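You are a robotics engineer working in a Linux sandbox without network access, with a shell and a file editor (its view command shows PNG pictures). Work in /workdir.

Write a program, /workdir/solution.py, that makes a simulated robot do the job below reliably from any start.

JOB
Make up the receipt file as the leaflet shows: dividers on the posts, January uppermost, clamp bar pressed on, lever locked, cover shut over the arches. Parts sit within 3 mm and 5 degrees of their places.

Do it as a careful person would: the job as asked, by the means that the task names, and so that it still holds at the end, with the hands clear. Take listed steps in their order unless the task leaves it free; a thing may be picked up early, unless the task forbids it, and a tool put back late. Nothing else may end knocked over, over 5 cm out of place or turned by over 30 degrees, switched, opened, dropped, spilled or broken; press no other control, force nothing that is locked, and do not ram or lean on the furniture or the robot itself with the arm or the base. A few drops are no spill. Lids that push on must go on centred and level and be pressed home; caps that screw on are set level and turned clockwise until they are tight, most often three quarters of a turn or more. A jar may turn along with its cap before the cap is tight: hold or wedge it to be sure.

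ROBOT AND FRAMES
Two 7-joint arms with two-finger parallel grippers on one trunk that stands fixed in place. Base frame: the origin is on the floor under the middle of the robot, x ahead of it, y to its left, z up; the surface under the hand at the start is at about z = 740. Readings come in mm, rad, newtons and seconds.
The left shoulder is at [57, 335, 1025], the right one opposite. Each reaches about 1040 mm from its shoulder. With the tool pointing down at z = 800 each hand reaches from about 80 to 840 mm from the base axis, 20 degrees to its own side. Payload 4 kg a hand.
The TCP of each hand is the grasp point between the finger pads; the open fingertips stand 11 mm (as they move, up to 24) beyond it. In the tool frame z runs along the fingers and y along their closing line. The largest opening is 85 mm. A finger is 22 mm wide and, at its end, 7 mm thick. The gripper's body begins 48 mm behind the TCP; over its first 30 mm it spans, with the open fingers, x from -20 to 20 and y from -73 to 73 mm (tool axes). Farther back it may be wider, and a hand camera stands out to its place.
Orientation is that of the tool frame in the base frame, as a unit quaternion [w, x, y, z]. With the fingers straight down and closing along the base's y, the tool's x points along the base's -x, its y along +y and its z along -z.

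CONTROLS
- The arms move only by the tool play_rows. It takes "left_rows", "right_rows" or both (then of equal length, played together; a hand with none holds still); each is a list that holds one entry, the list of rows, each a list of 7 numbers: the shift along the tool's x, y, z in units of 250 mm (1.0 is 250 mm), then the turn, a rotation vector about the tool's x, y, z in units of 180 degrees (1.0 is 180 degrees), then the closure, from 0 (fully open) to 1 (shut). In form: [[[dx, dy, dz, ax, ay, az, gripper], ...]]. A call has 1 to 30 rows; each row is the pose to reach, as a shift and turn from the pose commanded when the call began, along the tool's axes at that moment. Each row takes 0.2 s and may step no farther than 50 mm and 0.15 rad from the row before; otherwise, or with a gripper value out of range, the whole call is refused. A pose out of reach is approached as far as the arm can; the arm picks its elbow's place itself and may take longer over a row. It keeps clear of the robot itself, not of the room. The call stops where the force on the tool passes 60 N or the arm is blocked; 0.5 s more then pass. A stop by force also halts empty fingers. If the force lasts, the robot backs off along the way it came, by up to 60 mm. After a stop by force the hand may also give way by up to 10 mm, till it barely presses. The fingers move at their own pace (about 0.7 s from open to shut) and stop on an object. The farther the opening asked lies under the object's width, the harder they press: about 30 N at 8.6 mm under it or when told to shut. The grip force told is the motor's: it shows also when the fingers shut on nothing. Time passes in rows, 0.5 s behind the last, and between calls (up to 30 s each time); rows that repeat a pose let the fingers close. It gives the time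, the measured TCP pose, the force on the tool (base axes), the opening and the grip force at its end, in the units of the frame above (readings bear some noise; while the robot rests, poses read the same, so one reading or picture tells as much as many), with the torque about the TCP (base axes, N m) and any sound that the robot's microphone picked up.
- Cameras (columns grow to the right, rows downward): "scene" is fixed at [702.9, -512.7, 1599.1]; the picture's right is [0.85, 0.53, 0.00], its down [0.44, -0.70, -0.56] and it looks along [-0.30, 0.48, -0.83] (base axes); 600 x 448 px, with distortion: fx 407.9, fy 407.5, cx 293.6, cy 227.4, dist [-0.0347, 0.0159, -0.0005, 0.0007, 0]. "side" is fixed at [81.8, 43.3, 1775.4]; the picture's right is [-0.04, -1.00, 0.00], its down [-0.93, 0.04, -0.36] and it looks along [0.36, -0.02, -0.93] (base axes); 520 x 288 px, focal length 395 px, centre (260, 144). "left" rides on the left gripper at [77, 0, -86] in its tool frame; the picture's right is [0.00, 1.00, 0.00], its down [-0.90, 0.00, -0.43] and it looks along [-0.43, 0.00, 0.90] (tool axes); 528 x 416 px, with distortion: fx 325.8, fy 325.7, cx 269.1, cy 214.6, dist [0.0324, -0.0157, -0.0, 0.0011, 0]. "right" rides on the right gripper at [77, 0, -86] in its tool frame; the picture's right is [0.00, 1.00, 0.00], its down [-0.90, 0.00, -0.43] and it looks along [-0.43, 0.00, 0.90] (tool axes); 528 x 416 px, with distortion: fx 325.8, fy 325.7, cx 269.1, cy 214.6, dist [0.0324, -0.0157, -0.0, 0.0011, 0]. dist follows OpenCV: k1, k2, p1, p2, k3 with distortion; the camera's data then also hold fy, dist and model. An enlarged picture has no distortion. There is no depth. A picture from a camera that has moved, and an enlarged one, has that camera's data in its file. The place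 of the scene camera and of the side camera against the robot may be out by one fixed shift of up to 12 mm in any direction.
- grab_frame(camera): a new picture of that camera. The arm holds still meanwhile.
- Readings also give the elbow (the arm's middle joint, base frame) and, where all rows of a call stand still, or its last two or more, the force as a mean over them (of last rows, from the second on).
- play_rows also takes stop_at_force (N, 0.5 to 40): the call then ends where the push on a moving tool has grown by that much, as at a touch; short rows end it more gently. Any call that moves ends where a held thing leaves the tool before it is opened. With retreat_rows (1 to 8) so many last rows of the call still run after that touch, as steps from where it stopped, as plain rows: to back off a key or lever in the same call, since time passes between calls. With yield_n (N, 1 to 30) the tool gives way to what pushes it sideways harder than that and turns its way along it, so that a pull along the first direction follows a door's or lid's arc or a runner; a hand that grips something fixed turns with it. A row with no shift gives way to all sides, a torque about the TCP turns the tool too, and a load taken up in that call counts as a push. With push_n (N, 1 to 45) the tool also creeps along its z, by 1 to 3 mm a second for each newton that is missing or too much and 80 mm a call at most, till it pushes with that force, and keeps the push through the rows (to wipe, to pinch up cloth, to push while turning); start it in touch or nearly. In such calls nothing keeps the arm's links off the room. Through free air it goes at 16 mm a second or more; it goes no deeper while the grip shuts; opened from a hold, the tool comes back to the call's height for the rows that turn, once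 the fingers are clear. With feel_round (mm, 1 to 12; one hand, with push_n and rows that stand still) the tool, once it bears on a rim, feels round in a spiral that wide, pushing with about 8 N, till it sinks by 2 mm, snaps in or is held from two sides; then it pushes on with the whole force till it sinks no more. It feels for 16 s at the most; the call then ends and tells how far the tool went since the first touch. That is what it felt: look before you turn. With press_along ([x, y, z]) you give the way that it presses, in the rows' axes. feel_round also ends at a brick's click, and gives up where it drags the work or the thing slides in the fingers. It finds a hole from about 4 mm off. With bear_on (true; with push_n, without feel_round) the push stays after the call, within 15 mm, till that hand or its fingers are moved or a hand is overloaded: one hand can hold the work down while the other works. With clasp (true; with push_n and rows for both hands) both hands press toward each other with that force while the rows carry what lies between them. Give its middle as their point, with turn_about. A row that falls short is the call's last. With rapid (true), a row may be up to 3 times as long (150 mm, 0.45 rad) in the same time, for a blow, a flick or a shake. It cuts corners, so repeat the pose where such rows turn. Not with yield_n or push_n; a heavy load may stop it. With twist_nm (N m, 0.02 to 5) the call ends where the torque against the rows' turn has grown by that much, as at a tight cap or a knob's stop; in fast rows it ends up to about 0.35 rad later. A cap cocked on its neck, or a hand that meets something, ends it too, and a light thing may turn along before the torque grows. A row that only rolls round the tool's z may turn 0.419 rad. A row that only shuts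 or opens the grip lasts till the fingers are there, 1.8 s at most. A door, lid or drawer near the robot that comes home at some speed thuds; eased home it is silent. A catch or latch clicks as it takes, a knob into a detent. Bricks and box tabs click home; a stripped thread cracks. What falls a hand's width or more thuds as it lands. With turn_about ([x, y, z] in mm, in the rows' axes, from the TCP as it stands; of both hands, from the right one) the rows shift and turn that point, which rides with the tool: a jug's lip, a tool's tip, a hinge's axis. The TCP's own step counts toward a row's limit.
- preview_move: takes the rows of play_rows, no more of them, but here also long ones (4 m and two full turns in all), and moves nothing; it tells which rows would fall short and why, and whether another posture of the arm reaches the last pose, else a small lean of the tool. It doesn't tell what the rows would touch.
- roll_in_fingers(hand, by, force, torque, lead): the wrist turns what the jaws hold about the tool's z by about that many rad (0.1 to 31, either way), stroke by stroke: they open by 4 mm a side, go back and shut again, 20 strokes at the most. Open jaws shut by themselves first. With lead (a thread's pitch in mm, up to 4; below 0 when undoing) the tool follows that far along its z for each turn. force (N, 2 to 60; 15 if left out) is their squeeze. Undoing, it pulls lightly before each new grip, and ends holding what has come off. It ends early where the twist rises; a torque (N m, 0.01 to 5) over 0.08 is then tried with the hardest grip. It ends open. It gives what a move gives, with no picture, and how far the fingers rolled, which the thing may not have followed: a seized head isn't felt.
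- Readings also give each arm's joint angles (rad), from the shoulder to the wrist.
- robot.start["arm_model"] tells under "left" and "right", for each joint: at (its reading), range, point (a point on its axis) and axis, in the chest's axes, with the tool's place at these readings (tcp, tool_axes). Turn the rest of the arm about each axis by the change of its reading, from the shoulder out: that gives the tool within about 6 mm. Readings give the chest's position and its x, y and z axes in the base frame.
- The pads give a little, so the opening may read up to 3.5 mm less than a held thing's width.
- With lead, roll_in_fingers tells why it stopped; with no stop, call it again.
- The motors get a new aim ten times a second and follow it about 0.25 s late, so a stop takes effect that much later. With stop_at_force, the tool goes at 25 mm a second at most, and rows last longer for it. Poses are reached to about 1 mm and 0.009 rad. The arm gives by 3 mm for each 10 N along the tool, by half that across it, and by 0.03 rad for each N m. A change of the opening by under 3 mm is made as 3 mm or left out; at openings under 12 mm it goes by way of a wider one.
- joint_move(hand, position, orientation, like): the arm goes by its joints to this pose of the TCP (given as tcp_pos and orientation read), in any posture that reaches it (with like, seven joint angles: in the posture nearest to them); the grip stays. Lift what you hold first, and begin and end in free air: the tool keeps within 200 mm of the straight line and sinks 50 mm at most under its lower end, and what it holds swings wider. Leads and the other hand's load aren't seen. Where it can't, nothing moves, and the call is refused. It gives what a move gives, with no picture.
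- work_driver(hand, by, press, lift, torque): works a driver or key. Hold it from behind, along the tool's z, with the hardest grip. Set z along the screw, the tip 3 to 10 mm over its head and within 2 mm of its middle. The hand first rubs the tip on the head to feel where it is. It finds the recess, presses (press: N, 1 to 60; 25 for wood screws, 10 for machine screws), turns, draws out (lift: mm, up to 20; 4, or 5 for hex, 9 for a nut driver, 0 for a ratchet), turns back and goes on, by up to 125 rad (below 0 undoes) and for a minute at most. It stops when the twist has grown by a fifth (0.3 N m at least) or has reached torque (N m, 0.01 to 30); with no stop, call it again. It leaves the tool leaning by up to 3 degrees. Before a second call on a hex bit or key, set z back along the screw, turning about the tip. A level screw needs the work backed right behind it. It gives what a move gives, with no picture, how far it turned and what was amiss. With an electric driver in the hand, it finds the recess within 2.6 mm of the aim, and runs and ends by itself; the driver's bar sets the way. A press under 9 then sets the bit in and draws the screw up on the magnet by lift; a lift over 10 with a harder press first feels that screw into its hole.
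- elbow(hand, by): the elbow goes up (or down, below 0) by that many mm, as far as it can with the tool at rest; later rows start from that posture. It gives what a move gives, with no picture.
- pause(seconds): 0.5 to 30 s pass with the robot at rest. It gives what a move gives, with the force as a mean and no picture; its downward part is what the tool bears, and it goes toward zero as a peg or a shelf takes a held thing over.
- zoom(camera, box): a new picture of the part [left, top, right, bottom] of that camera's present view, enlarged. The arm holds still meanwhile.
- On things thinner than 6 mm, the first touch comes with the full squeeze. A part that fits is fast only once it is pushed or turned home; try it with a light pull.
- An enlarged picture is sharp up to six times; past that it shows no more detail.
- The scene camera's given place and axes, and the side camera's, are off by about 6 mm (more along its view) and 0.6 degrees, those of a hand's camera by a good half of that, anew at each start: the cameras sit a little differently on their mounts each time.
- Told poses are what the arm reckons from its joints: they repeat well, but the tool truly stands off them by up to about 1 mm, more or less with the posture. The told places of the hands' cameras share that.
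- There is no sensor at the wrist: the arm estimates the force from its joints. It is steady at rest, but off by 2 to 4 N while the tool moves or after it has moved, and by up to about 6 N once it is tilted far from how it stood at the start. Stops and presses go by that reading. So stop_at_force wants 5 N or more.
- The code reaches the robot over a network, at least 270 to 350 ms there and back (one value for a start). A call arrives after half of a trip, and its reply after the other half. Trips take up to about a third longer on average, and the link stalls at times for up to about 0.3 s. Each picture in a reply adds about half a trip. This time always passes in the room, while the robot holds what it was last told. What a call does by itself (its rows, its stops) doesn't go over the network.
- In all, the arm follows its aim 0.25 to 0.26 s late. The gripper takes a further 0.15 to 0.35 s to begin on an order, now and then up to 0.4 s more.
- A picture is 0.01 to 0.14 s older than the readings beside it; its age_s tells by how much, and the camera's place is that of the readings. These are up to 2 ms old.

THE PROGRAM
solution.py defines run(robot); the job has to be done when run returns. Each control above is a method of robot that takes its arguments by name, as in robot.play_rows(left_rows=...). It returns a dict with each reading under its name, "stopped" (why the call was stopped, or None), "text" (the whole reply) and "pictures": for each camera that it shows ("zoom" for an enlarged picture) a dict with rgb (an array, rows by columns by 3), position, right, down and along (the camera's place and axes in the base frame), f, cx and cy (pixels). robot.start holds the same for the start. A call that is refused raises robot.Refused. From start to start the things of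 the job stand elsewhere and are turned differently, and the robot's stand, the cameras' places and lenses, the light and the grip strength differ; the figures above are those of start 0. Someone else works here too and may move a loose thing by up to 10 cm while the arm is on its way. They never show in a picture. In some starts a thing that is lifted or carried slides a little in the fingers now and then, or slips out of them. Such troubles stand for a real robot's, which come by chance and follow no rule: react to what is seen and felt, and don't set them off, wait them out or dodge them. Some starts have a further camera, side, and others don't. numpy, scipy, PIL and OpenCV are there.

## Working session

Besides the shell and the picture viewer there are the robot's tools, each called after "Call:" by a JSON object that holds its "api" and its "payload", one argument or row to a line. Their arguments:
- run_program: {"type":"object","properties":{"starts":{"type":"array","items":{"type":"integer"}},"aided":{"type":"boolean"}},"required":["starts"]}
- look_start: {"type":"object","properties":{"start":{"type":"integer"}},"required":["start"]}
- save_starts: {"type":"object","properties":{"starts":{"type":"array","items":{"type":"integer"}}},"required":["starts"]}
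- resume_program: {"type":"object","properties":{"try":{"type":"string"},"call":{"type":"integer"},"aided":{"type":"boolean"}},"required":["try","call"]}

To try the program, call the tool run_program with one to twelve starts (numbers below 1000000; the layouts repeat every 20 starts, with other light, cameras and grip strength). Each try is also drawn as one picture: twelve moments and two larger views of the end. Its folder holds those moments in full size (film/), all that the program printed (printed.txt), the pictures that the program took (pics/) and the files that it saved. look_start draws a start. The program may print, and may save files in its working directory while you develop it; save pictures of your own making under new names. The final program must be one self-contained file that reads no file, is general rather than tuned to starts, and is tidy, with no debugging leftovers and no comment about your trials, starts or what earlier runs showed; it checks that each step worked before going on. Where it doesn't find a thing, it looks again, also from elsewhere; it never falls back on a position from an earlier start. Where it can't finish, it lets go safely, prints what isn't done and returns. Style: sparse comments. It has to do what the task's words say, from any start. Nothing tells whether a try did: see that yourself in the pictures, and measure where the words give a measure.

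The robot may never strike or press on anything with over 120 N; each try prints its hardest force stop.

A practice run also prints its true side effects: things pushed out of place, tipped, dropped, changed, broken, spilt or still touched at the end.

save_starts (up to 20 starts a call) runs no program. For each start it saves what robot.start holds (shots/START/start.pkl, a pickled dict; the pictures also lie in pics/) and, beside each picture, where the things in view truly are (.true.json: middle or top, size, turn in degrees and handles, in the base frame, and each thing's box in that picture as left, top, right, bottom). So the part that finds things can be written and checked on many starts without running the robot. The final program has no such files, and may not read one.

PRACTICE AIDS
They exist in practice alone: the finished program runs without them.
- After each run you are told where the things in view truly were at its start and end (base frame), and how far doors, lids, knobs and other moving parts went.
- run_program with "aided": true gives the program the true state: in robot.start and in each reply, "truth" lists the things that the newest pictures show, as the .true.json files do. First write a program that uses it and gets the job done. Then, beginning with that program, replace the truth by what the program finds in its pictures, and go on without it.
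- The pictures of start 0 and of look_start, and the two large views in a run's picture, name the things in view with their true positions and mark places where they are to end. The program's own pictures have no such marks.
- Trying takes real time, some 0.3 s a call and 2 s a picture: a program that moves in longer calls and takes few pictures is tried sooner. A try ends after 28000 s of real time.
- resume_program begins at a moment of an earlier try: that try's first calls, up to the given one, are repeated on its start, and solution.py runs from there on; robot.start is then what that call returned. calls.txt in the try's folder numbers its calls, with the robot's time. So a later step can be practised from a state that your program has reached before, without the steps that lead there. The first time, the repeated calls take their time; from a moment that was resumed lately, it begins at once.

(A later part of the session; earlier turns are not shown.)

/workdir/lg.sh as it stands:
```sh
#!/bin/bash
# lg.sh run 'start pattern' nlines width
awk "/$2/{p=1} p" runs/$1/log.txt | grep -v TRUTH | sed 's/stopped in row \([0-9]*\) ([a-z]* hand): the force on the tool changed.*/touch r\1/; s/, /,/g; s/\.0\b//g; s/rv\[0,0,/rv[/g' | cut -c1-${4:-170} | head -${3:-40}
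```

```bash
cd /workdir; ./lg.sh 038_start60 "." 60 170
```

```text
129.4 r file_divider:776 [90,-202.5,329.2] d [0.4,0,0.3] F [1.1,2.2,0.6] w 85.3   
   find_lying v [1] green -> [147.4,50.1,-1.3] rv[-4.2,3.6,29.5]  (np.float64(-0.95),array([-126., 112., 105., 106.],dtype=float32))
133.4 r drag_divider:863 [223.7,-82.5,42.4] d [0.8,-0.8,-0.6] F [-0.5,2.2,1.3] w 85.3   
136.4 r drag_divider:864 [223.7,-82.5,-2.6] d [1.1,-0.8,23.6] F [2,2.3,1.7] w 85.3 STOP touch r11
142.8 r drag_divider:868 [170,-217.8,21] d [0.7,2.6,-9.1] F [0.7,6.5,4.1] w 85.3 STOP  
144.4 r drag_divider:869 [170.7,-215.1,51.9] d [-0.3,-1.9,-2.4] F [1.9,1.2,-0.3] w 85.3   
147.3 r file_divider:776 [90,-202.5,329.2] d [0.5,0,0.8] F [-0.3,1.4,-1.6] w 85.3   
   find_lying v [2] green -> [155.2,-7.3,7] rv[0.5,5.3,15.1]  (np.float64(-0.974),array([-127., 107., 107., 107.],dtype=float32))
151 r drag_divider:863 [196.1,-155.7,39.2] d [0.6,0.3,-0] F [0.1,1.9,-0.3] w 85.3   
153.5 r drag_divider:864 [196.1,-155.7,-5.8] d [0.8,0,27.9] F [2.3,1.8,1.6] w 85.3 STOP touch r8
157.6 r drag_divider:868 [170,-217.8,22.1] d [-0.3,0.1,-6.4] F [-0.3,2.3,4.2] w 85.3 STOP  
159.2 r drag_divider:869 [169.7,-217.6,55.7] d [-0.4,-0.4,-0.5] F [2.5,3.7,-1.4] w 85.3   
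162 r file_divider:776 [90,-202.5,329.2] d [-0.4,1.2,-0.5] F [1.8,-1.2,0.2] w 85.3   
   find_lying v [3] green -> [145.4,-37.8,13.3] rv[4.1,4.9,14.8]  (np.float64(-0.981),array([-126.,  99., 121., 117.],dtype=float32))
165.5 r drag_divider:863 [185.3,-186.7,36.1] d [0.6,0.4,-0.9] F [0.9,1.5,0.7] w 85.3   
167.9 r drag_divider:864 [185.3,-186.7,-8.9] d [0.5,-0.1,30.3] F [-0.3,0.2,0.9] w 85.3 STOP touch r8
170.8 r drag_divider:868 [170,-217.8,21.4] d [0.3,0,-5.4] F [0.3,2.4,2] w 85.3   
172.4 r drag_divider:869 [170,-217.8,61.4] d [0.6,-0.7,-6.5] F [1,0.4,-1.1] w 85.3 STOP  
175.2 r file_divider:776 [90,-202.5,329.2] d [-0.8,1,-0.4] F [1.5,0.4,-0.4] w 85.3   
   find_lying v [4] green -> [130.6,-52.1,13.4] rv[5.1,3.2,19.2]  (np.float64(-0.98),array([-124., 105., 116., 112.],dtype=float32))
178.8 r drag_divider:863 [181.3,-197.6,33.9] d [-0.5,0.4,-0.7] F [-0.1,0.4,0.7] w 85.3   
181.2 r drag_divider:864 [181.3,-197.6,-11.1] d [-0.4,0.5,30.9] F [0.4,0.1,1.8] w 85.3 STOP touch r8
183.7 r drag_divider:868 [170,-217.8,19.8] d [0.2,-0.6,-3.9] F [0.5,-1.6,3.1] w 85.3   
185.4 r drag_divider:869 [170,-217.8,59.8] d [0.7,-0.1,-4.2] F [1,1.9,-0.8] w 85.3   
188.3 r file_divider:776 [90,-202.5,329.2] d [-1.2,0.8,-0.7] F [1.3,0.5,-0.6] w 85.3   
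   find_lying v [5] green -> [133.7,-52.9,13.5] rv[5.4,2.9,17]  (np.float64(-0.98),array([-124., 104., 117., 117.],dtype=float32))
191.8 r drag_divider:863 [178.8,-200.2,33.4] d [-0.9,-0.5,-0.8] F [1.2,0.9,2.6] w 85.3   
194.3 r drag_divider:864 [178.8,-200.2,-11.6] d [0.6,0.7,30.6] F [2.3,0.3,2.6] w 85.7 STOP touch r8
196.8 r drag_divider:868 [170,-217.8,19] d [-1.1,-1.3,-2.9] F [1.3,1.9,0.2] w 85.3   
198.4 r drag_divider:869 [170,-217.8,59] d [0,-0.9,-3.2] F [0.2,1.2,0.4] w 85.3   
201.3 r file_divider:776 [90,-202.5,329.2] d [-1.5,0.2,-0.2] F [0.1,0.8,1.6] w 85.3   
   find_lying v [6] green -> [139.9,-55.1,13.2] rv[5.5,1.9,13.3]  (np.float64(-0.981),array([-125., 104., 115., 115.],dtype=float32))
204.8 r drag_divider:863 [175.3,-205,33.1] d [-0.9,0.4,-0.6] F [0.9,2.6,0.2] w 85.3   
207.2 r drag_divider:864 [175.3,-205,-11.9] d [0.3,-0.3,30.8] F [-0.5,-1.1,2.4] w 85.3 STOP touch r7
209.4 r drag_divider:868 [170,-217.8,18.9] d [-0.6,0,-3] F [0.7,1.3,1.8] w 85.3   
211 r drag_divider:869 [170,-217.8,58.9] d [-0.6,0.3,-3.4] F [1.1,0.6,0.2] w 85.3   
213.9 r file_divider:776 [90,-202.5,329.2] d [-0.2,1.3,-0] F [0.1,2,-0.7] w 85.3   
   find_lying v [7] green -> [142.7,-58.7,12.6] rv[5.2,2,12]  (np.float64(-0.98),array([-123.,  93., 117., 112.],dtype=float32))
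217.3 r drag_divider:863 [174.8,-209.4,33.5] d [-0.1,-0,-0.6] F [2.2,0.4,1.9] w 85.3   
219.9 r drag_divider:864 [174.8,-209.4,-11.5] d [0.7,-0.3,29.8] F [1.7,0.5,2.3] w 85.7 STOP touch r8
222.1 r drag_divider:868 [170,-217.8,18.3] d [-0.7,-0.4,-2.3] F [2.2,0.6,0.8] w 85.3   
223.8 r drag_divider:869 [170,-217.8,58.3] d [-0.2,0.1,-2.2] F [0.4,1.2,0] w 85.3   
226.6 r file_divider:776 [90,-202.5,329.2] d [-0.5,1,-0.6] F [1.7,1,-1.6] w 85.3   
   find_lying v [8] green -> [141.1,-61.4,12.5] rv[5.2,1.8,11.6]  (np.float64(-0.977),array([-124.,  95., 116., 115.],dtype=float32))
230.1 r drag_divider:863 [172.1,-212.3,33.3] d [-0.5,0.2,-1.1] F [0.4,1.1,-0.9] w 85.3   
232.5 r drag_divider:864 [172.1,-212.3,-11.7] d [-0,-0.2,30.4] F [0.9,0.3,1.3] w 85.3 STOP touch r8
234.7 r drag_divider:868 [170,-217.8,18.7] d [-0.6,1.4,-2.8] F [2.1,2,3.2] w 85.3   
236.4 r drag_divider:869 [170,-217.8,58.7] d [-0.9,0.1,-4.3] F [0.4,1.3,-0.9] w 85.3   
239.2 r file_divider:776 [90,-202.5,329.2] d [0.5,-0.7,0.7] F [1.6,0.7,-1.2] w 85.3   
   find_lying v [9] green -> [141.9,-64.2,13.2] rv[5.9,0.7,11.4]  (np.float64(-0.976),array([-122.,  98., 121., 113.],dtype=float32))
242.7 r drag_divider:863 [172.3,-215.1,32.6] d [0.3,0,0] F [1.5,0.1,0.5] w 85.3   
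245.1 r drag_divider:864 [172.3,-215.1,-12.4] d [1.1,0.4,30.2] F [0.3,0.5,3.4] w 85.3 STOP touch r8
247.4 r drag_divider:868 [170,-217.8,17.8] d [-0.9,0,-2] F [1.6,2.5,4.6] w 85.3   
249.1 r drag_divider:869 [170,-217.8,57.8] d [-0.9,-0.9,-3.4] F [1.6,1.1,-0.6] w 85.3   
251.9 r file_divider:776 [90,-202.5,329.2] d [-0.7,-0.3,-0.1] F [0.7,0.6,1] w 85.3   
   find_lying v [10] green -> [141.8,-64.4,12.8] rv[5.6,0.9,11.3]  (np.float64(-0.977),array([-116.,  93., 114., 111.],dtype=float32))
EXC file_divider Failed('it could not be taken up')
DONE file_divider green
```

```bash
cd /workdir && ls && wc -l src/* && cat build.sh && cat src/a_base.py
```

```text
an1.py
an2.py
an3.py
build.sh
cal1.py
cal2.py
cal3.py
d1.py
d10.py
d11.py
d2.py
d3.py
d4.py
d5.py
d6.py
d7.py
d8.py
d9.py
dev.py
dv.py
e1.py
e2.py
e3.py
e4.py
e5.py
kin.py
lg.sh
lib.py
mk.sh
mont.py
off.py
ortho.py
pics
r1.py
r2.py
r3.py
r4.py
runs
shots
solution.py
src
st.py
start0
swiv.py
t1.py
t10.py
t11.py
t12.py
t13.py
t2.py
t3.py
t4.py
t5.py
t6.py
t7.py
t8.py
t9.py
tmp
  336 src/a_base.py
  362 src/b_see.py
  505 src/c_job.py
 1203 total
#!/bin/bash
cat src/*.py ${1:+dev.py} "$@" > solution.py
"""Make up the receipt file: dividers on the posts, clamp bar, lever, cover.

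Lengths are in mm. The file's frame has its origin between the posts on the inside of the back board,
x across the file (away from the robot), y toward the front board and z up.
"""
from functools import partial

import cv2
import numpy as np
from scipy.ndimage import gaussian_filter1d
from scipy.optimize import least_squares, minimize
from scipy.spatial.transform import Rotation

X, Y, Z = np.eye(3)
CAMERA_AT, CAMERA_TILT = np.array([77.0, 0.0, -86.0]), 25.5
FULL_OPENING, FINGERTIP, OPEN_FINGERTIP = 85.0, 23.5, 11.0
PAD_FLANK = np.array([11.0, 46.5, -9.5])

FILE_Z = 750.0
FILE_HALF, FILE_ENDS, HINGES = 92.4, (-226.2, 408.2), (56.0, 127.0)
BOARD = (-102.0, 268.0, -248.0, 432.0)
FINGER_HOLE = np.array([-57.8, 90.7, 0.0])
POST_X, POST_TOP, PLATE, RACK_TOP = 40.0, 48.6, 2.0, 146.0
SHEET_HALF, SHEET_MARGIN, SHEET_LENGTH, SHEET_THICKNESS, TAB = 74.0, 11.0, 210.0, 1.2, 12.0
BAR_PLATE, BAR_BLOCK = np.array([59.0, 7.5, 3.0]), np.array([14.0, 6.0, 16.0])

# June first, so that January lies uppermost; hues in degrees
DIVIDERS = {"purple": 268, "blue": 214, "green": 122, "pink": 338, "orange": 23, "yellow": 48}

LEFT_POSTURE = (-0.33, 0.7, -1.2, 1.8, 0.6, 0.9, 0.4)
RIGHT_POSTURE = (-0.15, 1.0, -1.1, 1.6, 0.5, 0.7, 0.8)


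class Failed(Exception):
    pass


class Lost(Failed):
    pass


# ---------------------------------------------------------------- geometry

def unit(v):
    v = np.asarray(v, float)
    return v / np.linalg.norm(v, axis=-1, keepdims=True)


def turn(axis, degrees):
    return Rotation.from_rotvec(unit(axis) * np.radians(degrees)).as_matrix()


def rotvec(R):
    return Rotation.from_matrix(R).as_rotvec()


class Pose:
    def __init__(self, p=(0, 0, 0), R=np.eye(3)):
        self.p, self.R = np.array(p, float), np.array(R, float)

    def __matmul__(self, other):
        if isinstance(other, Pose):
            return Pose(self @ other.p, self.R @ other.R)
        return np.asarray(other, float) @ self.R.T + self.p

    def __add__(self, shift):
        return Pose(self.p + shift, self.R)

    def inv(self):
        return Pose(-self.R.T @ self.p, self.R.T)

    def ahead(self, distance):
        return self + distance * self.R[:, 2]

    def yaw(self):
        return np.degrees(np.arctan2(self.R[1, 0], self.R[0, 0]))


def tool_axes(along, camera_side):
    z = unit(along)
    x = unit(camera_side - z * (z @ camera_side))
    return np.column_stack([x, np.cross(z, x), z])


def view_pose(eye, along, camera_side):
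    """The tool pose that puts the hand's camera at eye, looking along the given direction."""
    R = tool_axes(along, np.asarray(camera_side, float)) @ turn(Y, CAMERA_TILT)
    return Pose(eye - R @ CAMERA_AT, R)


OVER_POSTS = view_pose([-20, -10, 400], -Z, -Y)
OVER_RACK = view_pose([186, 150, 380], [0, 0.35, -1], Y)
OVER_BOARD = view_pose([90, -170, 440], -Z, Y)
LEFT_ASIDE = view_pose([20, 380, 420], -Z, -Y)
DIVIDER_GRIP = Pose([0, -202, 6], tool_axes(turn(X, -20) @ Y, Z))
SHEET_IN_RACK = Pose([-0.5, -SHEET_MARGIN, -SHEET_HALF], turn(Y, -90))
BAR_GRIP = Pose([0, 0, 9.3], tool_axes(turn(X, 35) @ -Z, -Y)).ahead(-FINGERTIP)


# ---------------------------------------------------------------- arms

class Kinematics:
    def __init__(self, start, side):
        model = start["arm_model"][side]
        chest = Pose(start["chest position"], np.transpose(start["chest axes"]))
        self.zero, self.limits = np.array(model["at"]), np.array(model["range"])
        self.points, self.axes = chest @ model["point"], unit(model["axis"]) @ chest.R.T
        self.tool = chest @ Pose(model["tcp"], Rotation.from_matrix(np.transpose(model["tool_axes"])).as_matrix())

    def forward(self, q):
        link, points, axes = Pose(), [], []
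        turns = Rotation.from_rotvec(self.axes * (q - self.zero)[:, None]).as_matrix()
        for point, axis, R in zip(self.points, self.axes, turns):
            points.append(link @ point)
            axes.append(link.R @ axis)
            link = link @ Pose(point - R @ point, R)
        return link @ self.tool, np.array(points), np.array(axes)

    def solve(self, goal, seed):
        """Joint angles for a pose, near the seed and away from the joints' ends."""
        seed = np.array(seed, float)
        low, high = self.limits.T
        q = seed.copy()
        for step in range(45):
            tool, points, axes = self.forward(q)
            error = np.r_[(goal.p - tool.p) / 300, rotvec(goal.R @ tool.R.T)]
            J = np.r_[np.cross(axes, tool.p - points).T / 300, axes.T]
            inverse = J.T @ np.linalg.inv(J @ J.T + 1e-3 * np.eye(6))
            change = inverse @ error
            if step < 30:
                wish = 0.3 * (np.exp((low - q) / 0.3) - np.exp((q - high) / 0.3)) + 0.05 * (seed - q)
                change += (np.eye(7) - inverse @ J) @ wish
            q = np.clip(q + change / max(1, np.abs(change).max() / 0.4), low + 0.03, high - 0.03)
        return q


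class Hand:
    """One arm with its gripper and camera; `aim` is the commanded pose and `pose` the measured one."""

    def __init__(self, robot, side):
        self.robot, self.side = robot, side
        self.kinematics = Kinematics(robot.start, side)
        self.mount_error, self.white = np.zeros(6), np.ones(3, np.float32)
        self.read(robot.start)
        self.aim, self.opening = self.pose, FULL_OPENING

    def read(self, reply):
        w, x, y, z = reply[self.side + "_orientation"]
        self.pose = Pose(reply[self.side + "_tcp_pos"], Rotation.from_quat([x, y, z, w]).as_matrix())
        self.force = np.array(reply[self.side + "_force"])
        self.width = reply[self.side + "_width"]
        self.joints = np.array(reply[self.side + "_joint angles"])
        self.reply = reply

    def play(self, poses, **options):
        """Runs through the poses, one a row; tells whether the call was stopped."""
        for first in range(0, len(poses), 30):
            part = poses[first:first + 30]
            steps = [self.aim.inv() @ pose for pose in part]
            closure = 1 - self.opening / FULL_OPENING
            rows = [[*map(float, s.p / 250), *map(float, rotvec(s.R) / np.pi), closure] for s in steps]
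            self.read(self.robot.play_rows(**{self.side + "_rows": [rows]}, **options))
            self.aim = part[-1]
            off = self.aim.inv() @ self.pose
            fell_short = np.linalg.norm(off.p) > 4 + 0.5 * np.linalg.norm(self.force) or np.linalg.norm(rotvec(off.R)) > 0.06
            if self.reply["stopped"] or fell_short:
                self.aim = self.pose
                return True
        return False

    def move(self, *goals, step=40.0, step_turn=0.13, **options):
        poses, last = [], self.aim
        for goal in goals:
            swing = rotvec(last.R.T @ goal.R)
            n = int(max(np.linalg.norm(goal.p - last.p) / step, np.linalg.norm(swing) / step_turn)) + 1
            poses += [Pose(last.p + (goal.p - last.p) * k, last.R @ Rotation.from_rotvec(swing * k).as_matrix())
                      for k in np.arange(1, n + 1) / n]
            last = goal
        return self.play(poses + [last], **options)

    def travel(self, *goals, **options):
        """A move through free air. A half turn goes with the camera forward, which keeps the wrist within its range."""
        way = [self.aim]
        for goal in goals:
            if np.linalg.norm(rotvec(way[-1].R.T @ goal.R)) > 2.2:
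                way.append(Pose((way[-1].p + goal.p) / 2, tool_axes(way[-1].R[:, 2] + goal.R[:, 2], X)))
            way.append(goal)
        if self.move(*way[1:], **options):
            raise Failed(f"the {self.side} arm did not get through ({self.reply['stopped'] or 'out of reach'})")

    def press(self, force, *way, **options):
        self.move(self.aim, self.aim, *way, step=6, push_n=force, press_along=(-Z @ self.aim.R).tolist(), **options)

    def lift_off(self):
        """Ends a press, which leaves the commanded pose deeper than the tool."""
        self.move(self.aim + 40 * Z, step=20)
        self.aim = self.pose

    def settle(self, goal, points=((0, 0, 0),), within=0.8, tries=4):
        """Corrects the pose until the given points of the tool's frame are measured at their goal."""
        for _ in range(tries):
            if np.linalg.norm(self.pose @ points - goal @ points, axis=1).max() < within:
                break
            self.aim = self.pose
            self.move(goal, step=15)

    def jump(self, goal, posture):
        x, y, z, w = Rotation.from_matrix(goal.R).as_quat().tolist()
        like = self.kinematics.solve(goal, posture).tolist()
        self.read(self.robot.joint_move(hand=self.side, position=goal.p.tolist(), orientation=[w, x, y, z], like=like))
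        self.aim = self.pose if self.reply["stopped"] else goal

    def grip(self, opening):
        self.opening = float(opening)
        self.play([self.aim] * 3)

    def look(self):
        return View(self.robot.grab_frame(camera=self.side)["pictures"][self.side], self)

    def zoom(self, view, point, times):
        """An enlarged picture around a point; the hand stands as it did for the given view."""
        size = np.array(view.rgb.shape[1::-1])
        half = size / times / 2
        middle = np.clip(view.project(point), half, size - half)
        box = np.r_[middle - half, middle + half].round().astype(int).tolist()
        return View(self.robot.zoom(camera=self.side, box=box)["pictures"]["zoom"], self)

    def close_up(self, point, times):
        return self.zoom(self.look(), point, times)


# ---------------------------------------------------------------- pictures

class View:
    """A picture from a hand's camera, with the camera's place corrected by the hand's mount error."""

    def __init__(self, picture, hand):
        self.rgb, self.hand = np.asarray(picture["rgb"], np.float32), hand
        self.told = Pose(picture["position"], np.column_stack([picture[k] for k in ("right", "down", "along")]))
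        self.focal = np.array([picture["f"], picture.get("fy", picture["f"])])
        self.centre = np.array([picture["cx"], picture["cy"]])
        self.distortion = np.array(picture.get("dist", np.zeros(5)), float)

    @property
    def tool(self):
        return self.told @ Pose(CAMERA_AT, turn(Y, -CAMERA_TILT) @ turn(Z, 90)).inv()

    @property
    def camera(self):
        error = self.hand.mount_error
        return self.told @ Pose(error[:3], Rotation.from_rotvec(np.radians(error[3:])).as_matrix())

    def project(self, points):
        local = self.camera.inv() @ points
        depth = np.maximum(local[..., 2], 1e-3)
        x, y = np.clip(local[..., 0] / depth, -1.2, 1.2), np.clip(local[..., 1] / depth, -1.2, 1.2)
        k1, k2, p1, p2, k3 = self.distortion
        r2 = x * x + y * y
        radial = 1 + r2 * (k1 + r2 * (k2 + r2 * k3))
        u = x * radial + 2 * p1 * x * y + p2 * (r2 + 2 * x * x)
        v = y * radial + 2 * p2 * x * y + p1 * (r2 + 2 * y * y)
        return np.stack([u, v], -1) * self.focal + self.centre

    def sample(self, points):
        """Colours seen at the points; NaN outside the picture."""
        at = (self.project(points) - 0.5).astype(np.float32).reshape(len(points), -1, 2)
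        colours = cv2.remap(self.rgb, at[..., 0], at[..., 1], cv2.INTER_LINEAR, borderValue=(np.nan,) * 3)
        return colours.reshape(np.shape(points)) / self.hand.white

    def sight(self, points):
        """Directions toward the points in the camera's own axes, which no later correction changes."""
        return unit(self.camera.inv() @ points)

    def behind_fingers(self, points):
        x, y, z = np.moveaxis(self.sight(points), -1, 0)
        return (y > 0.16 * z) & (np.abs(x) > 0.32 * z)

    def hit(self, sights, plane):
        """Where lines of sight meet the plane z = 0 of a frame, in that frame."""
        camera = plane.inv() @ self.camera
        rays = sights @ camera.R.T
        return camera.p - rays * (camera.p[2] / rays[..., 2:])

    def pixel(self, point):
        return np.linalg.norm(point - self.camera.p) / self.focal[0]


def chroma(colours):
    return colours / (colours.sum(-1, keepdims=True) + 10)


def warmth(colours):
    c = chroma(colours)
    return c[..., 0] - c[..., 2]


def grid(frame, xs, ys):
    return frame @ np.stack(np.broadcast_arrays(xs[None, :], ys[:, None], 0.0), -1)


def profiles(view, frame, points, normal, reach):
    """Colours along the normal through each point of a frame's plane, in steps of half a pixel."""
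    step = view.pixel(frame @ points.mean(0)) / 2
    t = np.arange(-reach - 9 * step, reach + 9 * step, step)
    sideways = np.linspace(-1.5, 1.5, 5)[:, None] * np.cross(Z, normal)
    return t, view.sample(frame @ (points[:, None, None] + t[:, None, None] * normal + sideways)).mean(2)


def peaks(t, strength, choice=None):
    """Index and refined place of the highest value in each row, away from the row's ends."""
    strength = np.nan_to_num(strength)
    rows = np.arange(len(strength))
    k = np.nan_to_num(strength if choice is None else choice)[:, 8:-8].argmax(1) + 8
    before, at, after = (strength[rows, k + d] for d in (-1, 0, 1))
    shift = np.clip(0.5 * (before - after) / np.minimum(before - 2 * at + after, -1e-9), -1.5, 1.5)
    return rows, k, t[k] + shift * (t[1] - t[0])


class Edge:
    """Points seen on a straight edge that lies at a known offset along a normal in some frame."""

    def __init__(self, view, frame, points, normal, found, good):
        self.view, self.normal, self.offset = view, normal, points[0] @ normal
        self.sights = view.sight(frame @ (points + found[:, None] * normal))[good]

    def misses(self, frame):
        return self.view.hit(self.sights, frame) @ self.normal - self.offset


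def line(a, b, spacing):
    a, b = np.array([*a, 0.0]), np.array([*b, 0.0])
    return np.linspace(a, b, int(np.linalg.norm(b - a) / spacing) + 1)


def moved(frame, change):
    return Pose(frame.p + change[:3], turn(Z, change[3]) @ frame.R)
```

```bash
cd /workdir && cat src/c_job.py
```

```text
# ---------------------------------------------------------------- the job

class Job:
    def __init__(self, robot):
        self.robot = robot
        self.left, self.right = Hand(robot, "left"), Hand(robot, "right")
        self.file = self.rack = self.rack_view = self.posts_view = None

    def survey(self):
        left, right = hands = self.left, self.right
        views = [View(self.robot.start["pictures"][hand.side], hand) for hand in hands]
        for view in views:
            balance_white(view)
        for x, y in ((420, 100), (480, -100), (380, 0)):
            rough = spot_file(views)
            if rough is not None:
                right.jump(rough @ view_pose([40, -170, 420], -Z, Y), RIGHT_POSTURE)
                views.append(right.look())
                left.jump(rough @ view_pose([20, 240, 420], -Z, -Y), LEFT_POSTURE)
                views.append(left.look())
                left.travel(rough @ OVER_POSTS)
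                views.append(left.look())
                right.travel(rough @ OVER_RACK)
                views.append(right.look())
                self.file = self.rack = calibrate(rough, views, hands)
                self.rack_view = views[-1]
                if self.file is not None:
                    return
            left.jump(view_pose([x, y + 220, 1220], -Z, -Y), LEFT_POSTURE)
            right.jump(view_pose([x, y - 220, 1220], -Z, Y), RIGHT_POSTURE)
            views = [hand.look() for hand in hands]
        raise Failed("the file was not found")

    def watch_posts(self):
        """A picture from above the posts, which also keeps track of the file, for it lies loose."""
        self.posts_view = self.left.look()
        self.file = follow_file(self.posts_view, self.file) or self.file
        return self.posts_view

    def carry(self, *goals, **options):
        """Moves the right hand with a thing in it; tells whether it met something."""
        hand = self.right
        try:
            hand.travel(*goals, **options)
            stop = None
        except Failed as failure:
            stop = failure
            hand.grip(0)
        if hand.width < 0.6:
            raise Lost("it slipped out of the fingers")
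        if stop and "stop_at_force" not in options:
            raise stop
        return stop is not None

    def align(self, goal, hold):
        """Brings the holes of the held thing to their goal."""
        self.carry(goal @ hold.inv(), step=15)
        self.right.settle(goal @ hold.inv(), hold @ [POST_X * X, -POST_X * X])

    def height(self, hold):
        return (self.file.inv() @ self.right.pose @ hold).p[2]

    # ------------------------------------------------------------ dividers

    def file_divider(self, name, level):
        hand, lying = self.right, None
        for _ in range(10):
            try:
                hold = self.draw_divider(name) if lying is None else self.gather_divider(name, lying)
                if hold is not None:
                    return self.thread_divider(name, level, hold)
            except Lost:
                hand.opening = 12
                hand.travel(hand.aim.ahead(-40), hand.aim.ahead(-40) + 60 * Z)
            hand.opening = FULL_OPENING
            hand.travel(self.lifted(hand, 220), self.file @ OVER_BOARD)
            lying, self.rack_view = find_lying(hand.look(), self.file, name), None
            if lying and np.all(np.abs((self.file.inv() @ lying).p) < [4, 4, 28]):
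                return self.square_divider(name, level)
        raise Failed("it could not be taken up")

    def draw_divider(self, name):
        """Draws a divider from the rack by its tab corner and gives its pose in the tool's frame."""
        hand = self.right
        divider = self.rack_view and find_divider(self.rack_view, self.rack, name)
        if divider is None:
            hand.opening = FULL_OPENING
            hand.travel(self.lifted(hand, 220), self.rack @ OVER_RACK)
            self.rack_view = hand.look()
            divider = find_divider(self.rack_view, self.rack, name)
            if divider is None:
                return None
        hand.opening = 12
        lookout = (Pose(divider.p, self.rack.R) @ DIVIDER_GRIP).ahead(-45) + 40 * Z
        hand.travel(self.lifted(hand, lookout.p[2] - FILE_Z), lookout)
        divider = find_divider(hand.close_up(divider @ (-100 * Y), 1.8), self.rack, name)
        if divider is None:
            return None
        grip = divider @ DIVIDER_GRIP
        hand.travel(grip.ahead(-45))
        hand.settle(grip.ahead(-45))
        hand.move(grip, step=12, stop_at_force=6)
        if np.linalg.norm(hand.pose.p - grip.p) < 5:
            hand.grip(0)
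        if not 0.6 < hand.width < 2.2:
            hand.grip(12)
            hand.travel(hand.aim.ahead(-45))
            return None
        hold = hand.pose.inv() @ divider @ SHEET_IN_RACK
        self.carry(grip + 40 * Z, step=15)
        clear = self.rack @ Pose([(self.rack.inv() @ grip.p)[0], -229, 207], DIVIDER_GRIP.R)
        stage = self.slanted(-35, POST_TOP + 12) @ hold.inv()
        self.carry(grip + self.rack.R @ [0, -100, 60], clear, stage + 30 * Z, stage)
        return hold

    def gather_divider(self, name, sheet):
        """Takes up a divider that has fallen flat, once its tab end juts out over the end of the wooden board."""
        left, hand = self.left, self.right
        place = self.rack.inv() @ sheet
        beside = (place @ (-100 * Y))[0] > 135
        # beside the file, the leaflet leaves no room at the divider's corner until that is raised high
        x, yaw, lean, tilt = (25, 0, -12, 35) if beside else (62, 20, 10, 18)
        edge = np.array([x, SHEET_MARGIN - SHEET_LENGTH, 0])
        if abs(x - tab_place(name)) < 30:
            edge = np.array([tab_place(name), edge[1] - TAB, 0])
        goal = Pose([170 * beside, BOARD[2] - 15 - edge[1], 0])
        if np.any(np.abs(place @ edge - goal @ edge)[:2] > [10, 5]) or abs(place.yaw()) > 7:
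            return self.drag_divider(sheet, self.rack @ goal)
        flat = Pose(sheet @ (SHEET_MARGIN * Y), turn(Z, sheet.yaw()))

        def ramp(point, overlap, pitch):
            axes = flat.R @ turn(Z, yaw) @ tool_axes(turn(X, -pitch) @ Y, X)
            return Pose(point - axes @ [0, 30, 19 - overlap], axes)

        under = ramp(np.r_[(sheet @ edge)[:2], FILE_Z], 7, 50)
        outside = under + flat.R @ turn(Z, yaw) @ (-18 * Y)
        hand.opening = 60
        hand.travel(outside + 120 * Z, outside + 8 * Z)
        pin = flat @ Pose(-6 * Y, tool_axes(turn(X, lean) @ -Z, -Y)).ahead(-OPEN_FINGERTIP)
        left.travel(pin + 160 * Z, pin + 25 * Z)
        left.move(pin + -25 * Z, step=3, stop_at_force=5)
        left.press(6, bear_on=True)
        flat.p[2] = left.pose.ahead(OPEN_FINGERTIP).p[2] - 2

        def raised(angle):
            return flat @ Pose(R=turn(X, -angle)) @ Pose(-SHEET_MARGIN * Y)

        hand.move(outside + -6 * Z, step=2, stop_at_force=5)
        hand.move(under + (hand.pose.p[2] + 1 - under.p[2]) * Z, step=2, stop_at_force=5)
        hand.travel(ramp(raised(4) @ edge, 8, 48), ramp(raised(tilt - 8) @ edge, 18, tilt + 8),
                    raised(tilt) @ SHEET_IN_RACK.inv() @ DIVIDER_GRIP, step=5, step_turn=0.05)
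        hand.grip(0)
        left.lift_off()
        left.travel(self.lifted(left, 200), self.file @ OVER_POSTS)
        hold = hand.pose.inv() @ raised(tilt)
        stage = self.slanted(-35, POST_TOP + 12) @ hold.inv()
        self.carry(hand.aim + 50 * Z, stage + 30 * Z, stage, step=20)
        return hold

    def drag_divider(self, sheet, goal):
        hand = self.right
        fingers = Pose(-150 * Y, tool_axes(turn(X, 20) @ -Z, Y)).ahead(-OPEN_FINGERTIP)
        hand.travel(sheet @ fingers + 150 * Z, sheet @ fingers + 25 * Z)
        hand.move(sheet @ fingers + -20 * Z, step=3, stop_at_force=5)
        end = goal @ fingers
        end.p[2] = hand.aim.p[2]
        # a straight pull at the end leaves the dividers beneath in line
        hand.press(5, end + goal.R @ (8 * Y), end)
        hand.lift_off()

    def slanted(self, y, z, yaw=0):
        """A divider's pose with its tab end raised, so that the hand clears the table."""
        return self.file @ Pose([0, y, z], turn(Z, yaw) @ turn(X, -15))

    def lifted(self, hand, height):
        return hand.aim + max(0, FILE_Z + height - hand.aim.p[2]) * Z

    def see_sheet(self, view, name, expected):
        rough = spot_sheet(view, expected, name) if view else expected
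        return rough and fit_sheet(self.left.zoom(self.posts_view, rough @ (-20 * Y), 3), rough, name)

    def thread_divider(self, name, level, hold):
        hand = self.right
        for attempt in range(4):
            if attempt:
                self.carry(self.slanted(0, POST_TOP + 12) @ hold.inv(), self.slanted(-35 - 6 * attempt, POST_TOP + 12) @ hold.inv(), step=10)
            view = self.watch_posts()
            sheet = self.see_sheet(view, name, hand.pose @ hold)
            for _ in range(3):
                if sheet is None:
                    break
                hold = hand.pose.inv() @ sheet
                self.align(self.slanted(-0.4, POST_TOP + 5), hold)
                sheet = self.see_sheet(None, name, hand.pose @ hold)
                if sheet and np.abs((self.file.inv() @ sheet @ (POST_X * X))[:2] - [POST_X, -0.4]).max() < 1.1:
                    break
            if sheet is None:
                continue
            hold = hand.pose.inv() @ sheet
            # the slight turn makes up for the drag of the finger that lays it down
            bottom = self.slanted(0, 8.5 + level, 1.3) @ hold.inv()
            if self.carry(self.slanted(-0.4, POST_TOP - 6) @ hold.inv(), self.slanted(0, 25) @ hold.inv(), bottom, step=5, stop_at_force=5) and 20 < self.height(hold) < POST_TOP - 12:
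                self.carry(bottom, step=5, stop_at_force=7)
            if self.height(hold) < 24:
                break
        else:
            raise Failed("its holes did not find the posts")
        self.lay_down(level)
        self.square_divider(name, level)

    def square_divider(self, name, level):
        """The holes have play: where the divider lies askew, the side of the fingers pushes it straight."""
        hand = self.right
        for _ in range(3):
            self.watch_posts()
            sheet = self.see_sheet(None, name, self.file + (PLATE + SHEET_THICKNESS * (level + 1)) * Z)
            if sheet is None or np.linalg.norm((self.file.inv() @ sheet).p[:2]) > 4:
                raise Failed("it is not seen lying on the posts")
            off, y, _ = self.file.inv() @ sheet @ [0, SHEET_MARGIN - SHEET_LENGTH / 2, 0]
            if abs(off) < 1.7:
                return

            side = np.sign(off)
            # on the near side the arm reaches down only with the tool leaning
            axes = turn(Y, 22 if side < 0 else -3) @ tool_axes(-Z, X)

            def finger(gap, z):
                return self.file @ Pose([side * (SHEET_HALF + gap), y - 20, z] - axes @ [-11 * side, 0, FINGERTIP], axes)

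            low = max(SHEET_THICKNESS * level - 0.5, 1)
            hand.opening = 0
            hand.travel(self.lifted(hand, 80), finger(9, 60), finger(9, low + 6))
            hand.settle(finger(9, low + 6))
            hand.move(finger(9, low), step=3, stop_at_force=5)
            hand.move(finger(0, low), step=2, stop_at_force=5)
            hand.travel(finger(6, low + 1), finger(6, 60), finger(6, 60) + self.file.R @ [0, -130, 30], step=20)

    def lay_down(self, level):
        """The fingers open and the lower one, tipped into a ramp, lets the divider's tab end down onto the pile."""
        hand, pile = self.right, SHEET_THICKNESS * level
        inward = turn(Z, 20) @ Y

        def ramp(overlap, height, pitch=45):
            axes = tool_axes(turn(np.cross(Z, inward), pitch) @ inward, turn(Z, 20) @ X)
            tip = [SHEET_HALF + 6.5, SHEET_MARGIN - SHEET_LENGTH, height] + overlap * inward
            return self.file @ Pose(tip - axes @ [0, hand.opening / 2, FINGERTIP - 1], axes)

        hand.grip(14)
        hand.travel(ramp(18, pile + 25, 32), step=8, step_turn=0.06)
        hand.opening = 32
        low = max(pile + 2.5, 6.5)
        hand.travel(ramp(12, pile + 7.5), ramp(6.5, pile + 6.5), ramp(0.5, low), ramp(-14, low), step=3, step_turn=0.05)
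        hand.travel(hand.aim.ahead(-40))

    # ------------------------------------------------------------ clamp bar

    def mount_bar(self):
        for _ in range(4):
            try:
                bar = self.stage_bar(self.find_bar())
                if bar is not None and self.press_bar(bar):
                    return
            except Lost:
                pass
            self.right.grip(42)
            self.right.travel(self.right.aim.ahead(-40))
        raise Failed("it could not be brought onto the posts")

    def find_bar(self):
        hand = self.right
        self.left.travel(self.file @ LEFT_ASIDE)
        hand.opening = FULL_OPENING
        hand.travel(self.lifted(hand, 200))
        for eye in ([140, -70, 400], [110, 130, 400], [40, -200, 400], [220, -180, 400], [20, 20, 400]):
            hand.travel(self.file @ view_pose(eye, -Z, Y))
            for place in spot_bar(hand.look(), self.file):
                across = place.R[:, 1] * -np.sign(place.R[:, 1] @ [1, 0.5, 0])
                views = []
                for offset in (270 * Z + 140 * across, 290 * Z - 30 * across):
                    hand.travel(view_pose(place.p + offset, -offset, Y))
                    views.append(hand.close_up(place.p, 2.4))
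                bar = fit_bar(views, place)
                if bar is not None:
                    return bar
        raise Failed("it was not found")

    def stage_bar(self, bar):
        """Lays the bar flat on the dividers, however it lay, and gives its pose there."""
        hand = self.right
        level = turn(Z, bar.yaw() % 180)
        normal = level.T @ bar.R[:, 2]
        roll = np.degrees(np.arctan2(-normal[1], normal[2]))
        on_its_side = abs(roll) > 70
        if on_its_side:
            roll = np.copysign(96, roll)
        bar = Pose(bar @ (9.5 * Z) + 1.5 * Z, level @ turn(X, roll)).ahead(-9.5)
        lean = np.clip(roll, -18, 18)
        askew = roll - lean
        tip = bar @ ((5.5 + 11 * abs(np.sin(np.radians(askew)))) * Z)
        grip = Pose(tip, level @ turn(X, lean) @ tool_axes(-Z, -Y)).ahead(-FINGERTIP)
        hand.opening = 42
        hand.travel(Pose([*grip.p[:2], FILE_Z + 170], grip.R), grip.ahead(-45))
        if not self.take_bar(grip, 8 * on_its_side):
            return None
        hold = hand.pose.inv() @ bar
        rest = askew - np.clip(askew, -40, 40)
        place = self.file @ Pose([0, -100, 8.5], turn(Z, 180 * (askew > 10)))
        down = place @ Pose(BAR_PLATE[1] * abs(np.sin(np.radians(rest))) * Z, turn(X, rest)) @ hold.inv()
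        self.carry(hand.aim + 25 * Z, step=12)
        self.carry(self.lifted(hand, 170), Pose([*down.p[:2], FILE_Z + 170], down.R), down + 8 * Z)
        self.carry(down + -5 * Z, step=2, stop_at_force=5)
        hand.grip(42)
        hand.travel(hand.aim.ahead(-30), self.lifted(hand, 120), (self.file @ Pose([0, -100, 8.5]) @ BAR_GRIP).ahead(-110))
        self.left.travel(self.file @ OVER_POSTS)
        view = self.watch_posts()
        return fit_plate(self.left.zoom(view, place.p, 4), Pose(place.p, self.file.R))

    def take_bar(self, grip, deeper=0):
        """Closes on the ends of the block, at most so much deeper than planned where the fingertips find room."""
        hand = self.right
        hand.travel(grip.ahead(-25))
        hand.settle(grip.ahead(-25))
        if hand.move(grip.ahead(deeper), step=5, stop_at_force=6):
            if (grip.inv() @ hand.pose).p[2] < -6:
                return False
            hand.move(hand.aim.ahead(-1.5))
        hand.grip(0)
        return abs(hand.width - 2 * BAR_BLOCK[0]) < 3.5

    def press_bar(self, bar):
        hand = self.right
        bar = Pose([*bar.p[:2], FILE_Z + 8.5], bar.R)
        if not self.take_bar(bar @ BAR_GRIP):
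            return False
        hold = hand.pose.inv() @ bar

        def at(y, z):
            return self.file @ Pose([0, y, z])

        for attempt in range(4):
            shown = self.file @ Pose([-3, -22 - 5 * attempt, POST_TOP + 5])
            self.carry(hand.aim + (POST_TOP + 8 - self.height(hold)) * Z, shown @ hold.inv(), step=20)
            bar = fit_plate(self.left.zoom(self.watch_posts(), shown.p, 4), hand.pose @ hold)
            if bar is None:
                continue
            hold = hand.pose.inv() @ bar
            self.align(at(0, POST_TOP + 3), hold)
            self.carry(at(0, 9) @ hold.inv(), step=3, stop_at_force=10)
            if self.height(hold) < POST_TOP - 10:
                break
        else:
            raise Failed("its holes did not find the posts")
        for force in (28, 38):
            hand.press(force)
            if "heard" in hand.reply["text"]:
                break
        hand.grip(40)
        hand.lift_off()
        hand.travel(hand.aim.ahead(-60))
        bar = fit_plate(self.left.zoom(self.posts_view, self.file.p, 4), at(0, 8))
        if bar is None or np.linalg.norm((self.file.inv() @ bar).p[:2]) > 3:
            raise Failed("it is not seen lying on the posts")
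        return True

    # ------------------------------------------------------------ lever and cover

    def hold_file_down(self):
        hand = self.right
        if hand.opening == 0:
            return
        hand.opening = 0
        touch = self.file @ Pose([0, -100, 8], tool_axes(turn(X, 20) @ -Z, -Y)).ahead(-FINGERTIP)
        hand.travel(Pose([*touch.p[:2], max(hand.aim.p[2], touch.p[2] + 40)], touch.R), touch + 9 * Z)
        hand.move(touch + -6 * Z, step=3, stop_at_force=6)
        hand.press(20, bear_on=True)

    def lock_lever(self):
        hand = self.left
        axes, corner, pivot = turn(Y, -10) @ tool_axes(-Z, X), np.array([-11, 0, FINGERTIP]), np.array([19, 8, 16])

        def finger(angle):
            return self.file @ Pose(pivot + turn(Y, angle) @ [-94, 0, 2] - axes @ corner, axes)

        for _ in range(3):
            self.watch_posts()
            self.hold_file_down()
            hand.grip(0)
            hand.travel(finger(78) + 100 * Z, finger(78) + 30 * Z, finger(76))
            jammed = hand.play([finger(angle) for angle in np.linspace(76, 6, 29)] + [finger(6)], stop_at_force=25)
            # past its dead point the lever snaps down by itself, and the finger then finds it lying flat
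            felt = not jammed and hand.move(finger(-7), step=2, stop_at_force=8)
            x, _, z = self.file.inv() @ hand.pose @ corner - pivot
            angle = np.degrees(np.arctan2(z - 2, -x))
            hand.travel(hand.aim + 30 * Z, self.lifted(hand, 200))
            hand.opening = FULL_OPENING
            hand.travel(self.file @ OVER_POSTS)
            if felt and -3 < angle < 4:
                return
        raise Failed("it did not snap down")

    def shut_cover(self):
        for _ in range(3):
            self.raise_front_board()
            if self.fold_cover():
                break
            self.left.travel(self.file @ OVER_POSTS)
        else:
            raise Failed("the front board did not stay up")
        for depth in (3, 6, 9):
            self.press_cover(depth)
            self.left.travel(self.file @ OVER_POSTS)
            if cover_is_shut(self.left.look(), self.file):
                return
            self.left.travel(self.file @ LEFT_ASIDE)
        raise Failed("it did not catch on the arches")

    def raise_front_board(self):
        """One fingertip presses on the board's free edge and takes it up by friction."""
        hand, tip = self.left, np.array([0, -FULL_OPENING / 2, OPEN_FINGERTIP])
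        self.watch_posts()
        self.hold_file_down()

        def finger(y, z, tilt=4):
            axes = turn(X, -tilt) @ tool_axes(-Z, X)
            return self.file @ Pose([0, y, z] - axes @ tip, axes)

        beside = FILE_ENDS[1] + 5
        hand.travel(finger(beside, 200), finger(beside, 5))
        hand.move(finger(beside, -7), step=2, stop_at_force=5)
        z = (self.file.inv() @ hand.pose @ tip)[2]
        hand.move(finger(beside - 14, z), step=2, stop_at_force=8)
        radius = (self.file.inv() @ hand.pose @ tip)[1] - HINGES[1] - 5
        hand.move(finger(HINGES[1] + radius, z))
        hand.play([finger(HINGES[1] + radius * np.cos(np.radians(angle)), z + radius * np.sin(np.radians(angle)),
                          np.interp(angle, [0, 40], [4, 10])) for angle in np.r_[2:20:2, 20:99.1:79 / 30, 99]])
        hand.travel(hand.aim + 15 * Z, hand.aim + self.file.R @ [0, 40, 30], self.file @ Pose([0, 330, 340], self.file.R.T @ hand.aim.R))

    def fold_cover(self):
        """Pinches the upright board and steers the spine upright first, so that the board comes down over the arches."""
        hand = self.right

        def jaws(spine, board, tilt, side=0):
            axes = turn(X, tilt) @ tool_axes(-Z, X)
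            return self.file @ Pose(free_edge(spine, board) - axes @ [0, side, FINGERTIP - 15], axes)

        hand.lift_off()
        hand.opening = 44
        hand.travel(Pose(self.file @ [0, -100, 330], hand.aim.R), jaws(0, 99, 9).ahead(-30))
        hand.move(jaws(0, 99, 9), step=10, stop_at_force=6)
        hand.grip(0)
        if not 1 < hand.width < 5:
            hand.grip(44)
            hand.travel(hand.aim.ahead(-40), Pose(self.file @ [0, -100, 330], hand.aim.R))
            return False
        if hand.play([jaws(90 * min(1, 1.2 * k), 99 + 66 * k, 9 + 66 * k) for k in np.r_[np.linspace(0, 1, 29)[1:], 1]]):
            raise Failed("it stuck on its way")
        hand.opening = 16
        hand.move(jaws(90, 165, 75, 7), step=4)
        hand.play([jaws(90, board, 75, 7) for board in np.r_[np.linspace(165, 186, 15)[1:], 186]], stop_at_force=6)
        hand.travel(hand.aim + self.file.R @ (-25 * Y), step=5)
        return True

    def press_cover(self, depth):
        hand = self.right
        spot = free_edge(90, 191) + turn(X, 191) @ [0, -30, -1]
        touch = self.file @ Pose(spot, turn(X, 11) @ tool_axes(-Z, X)).ahead(-FINGERTIP)
        hand.opening = 0
        hand.travel(self.lifted(hand, 130), touch.ahead(-70), touch.ahead(-40))
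        hand.move(touch.ahead(depth), step=3, stop_at_force=15)
        hand.travel(touch.ahead(-100), touch.ahead(-100) + self.file.R @ [0, -120, 120])

    def let_go(self):
        """Sets down whatever is held and lifts both hands clear."""
        for hand in (self.right, self.left):
            try:
                if hand.opening == 0 and hand.width > 0.6:
                    hand.move(hand.aim + min(0, FILE_Z + 15 - hand.aim.p[2]) * Z, step=5, stop_at_force=6)
                    hand.grip(hand.width + 14)
                    hand.move(hand.aim.ahead(-50), step=12, stop_at_force=10)
                hand.move(self.lifted(hand, 250), step=12, stop_at_force=10)
            except self.robot.Refused:
                continue


def free_edge(spine, board):
    """The middle of the front board's free edge in the file's frame, with spine and board raised by these angles."""
    first, second = HINGES
    return [0, first, -1] + turn(X, spine) @ ((second - first) * Y) + turn(X, board) @ ((FILE_ENDS[1] - second) * Y)


def run(robot):
    job = Job(robot)
    steps = [("find the file", job.survey)]
    steps += [(f"put the {name} divider on the posts", partial(job.file_divider, name, level)) for level, name in enumerate(DIVIDERS)]
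    steps += [("press the clamp bar on", job.mount_bar), ("lock the lever", job.lock_lever), ("shut the cover", job.shut_cover)]
    for number, (task, step) in enumerate(steps):
        try:
            step()
        except (Failed, robot.Refused) as trouble:
            job.let_go()
            print(f"Could not {task}: {trouble}. Not done:", "; ".join(task for task, _ in steps[number:]))
            return
    print("The file is made up and shut.")
```

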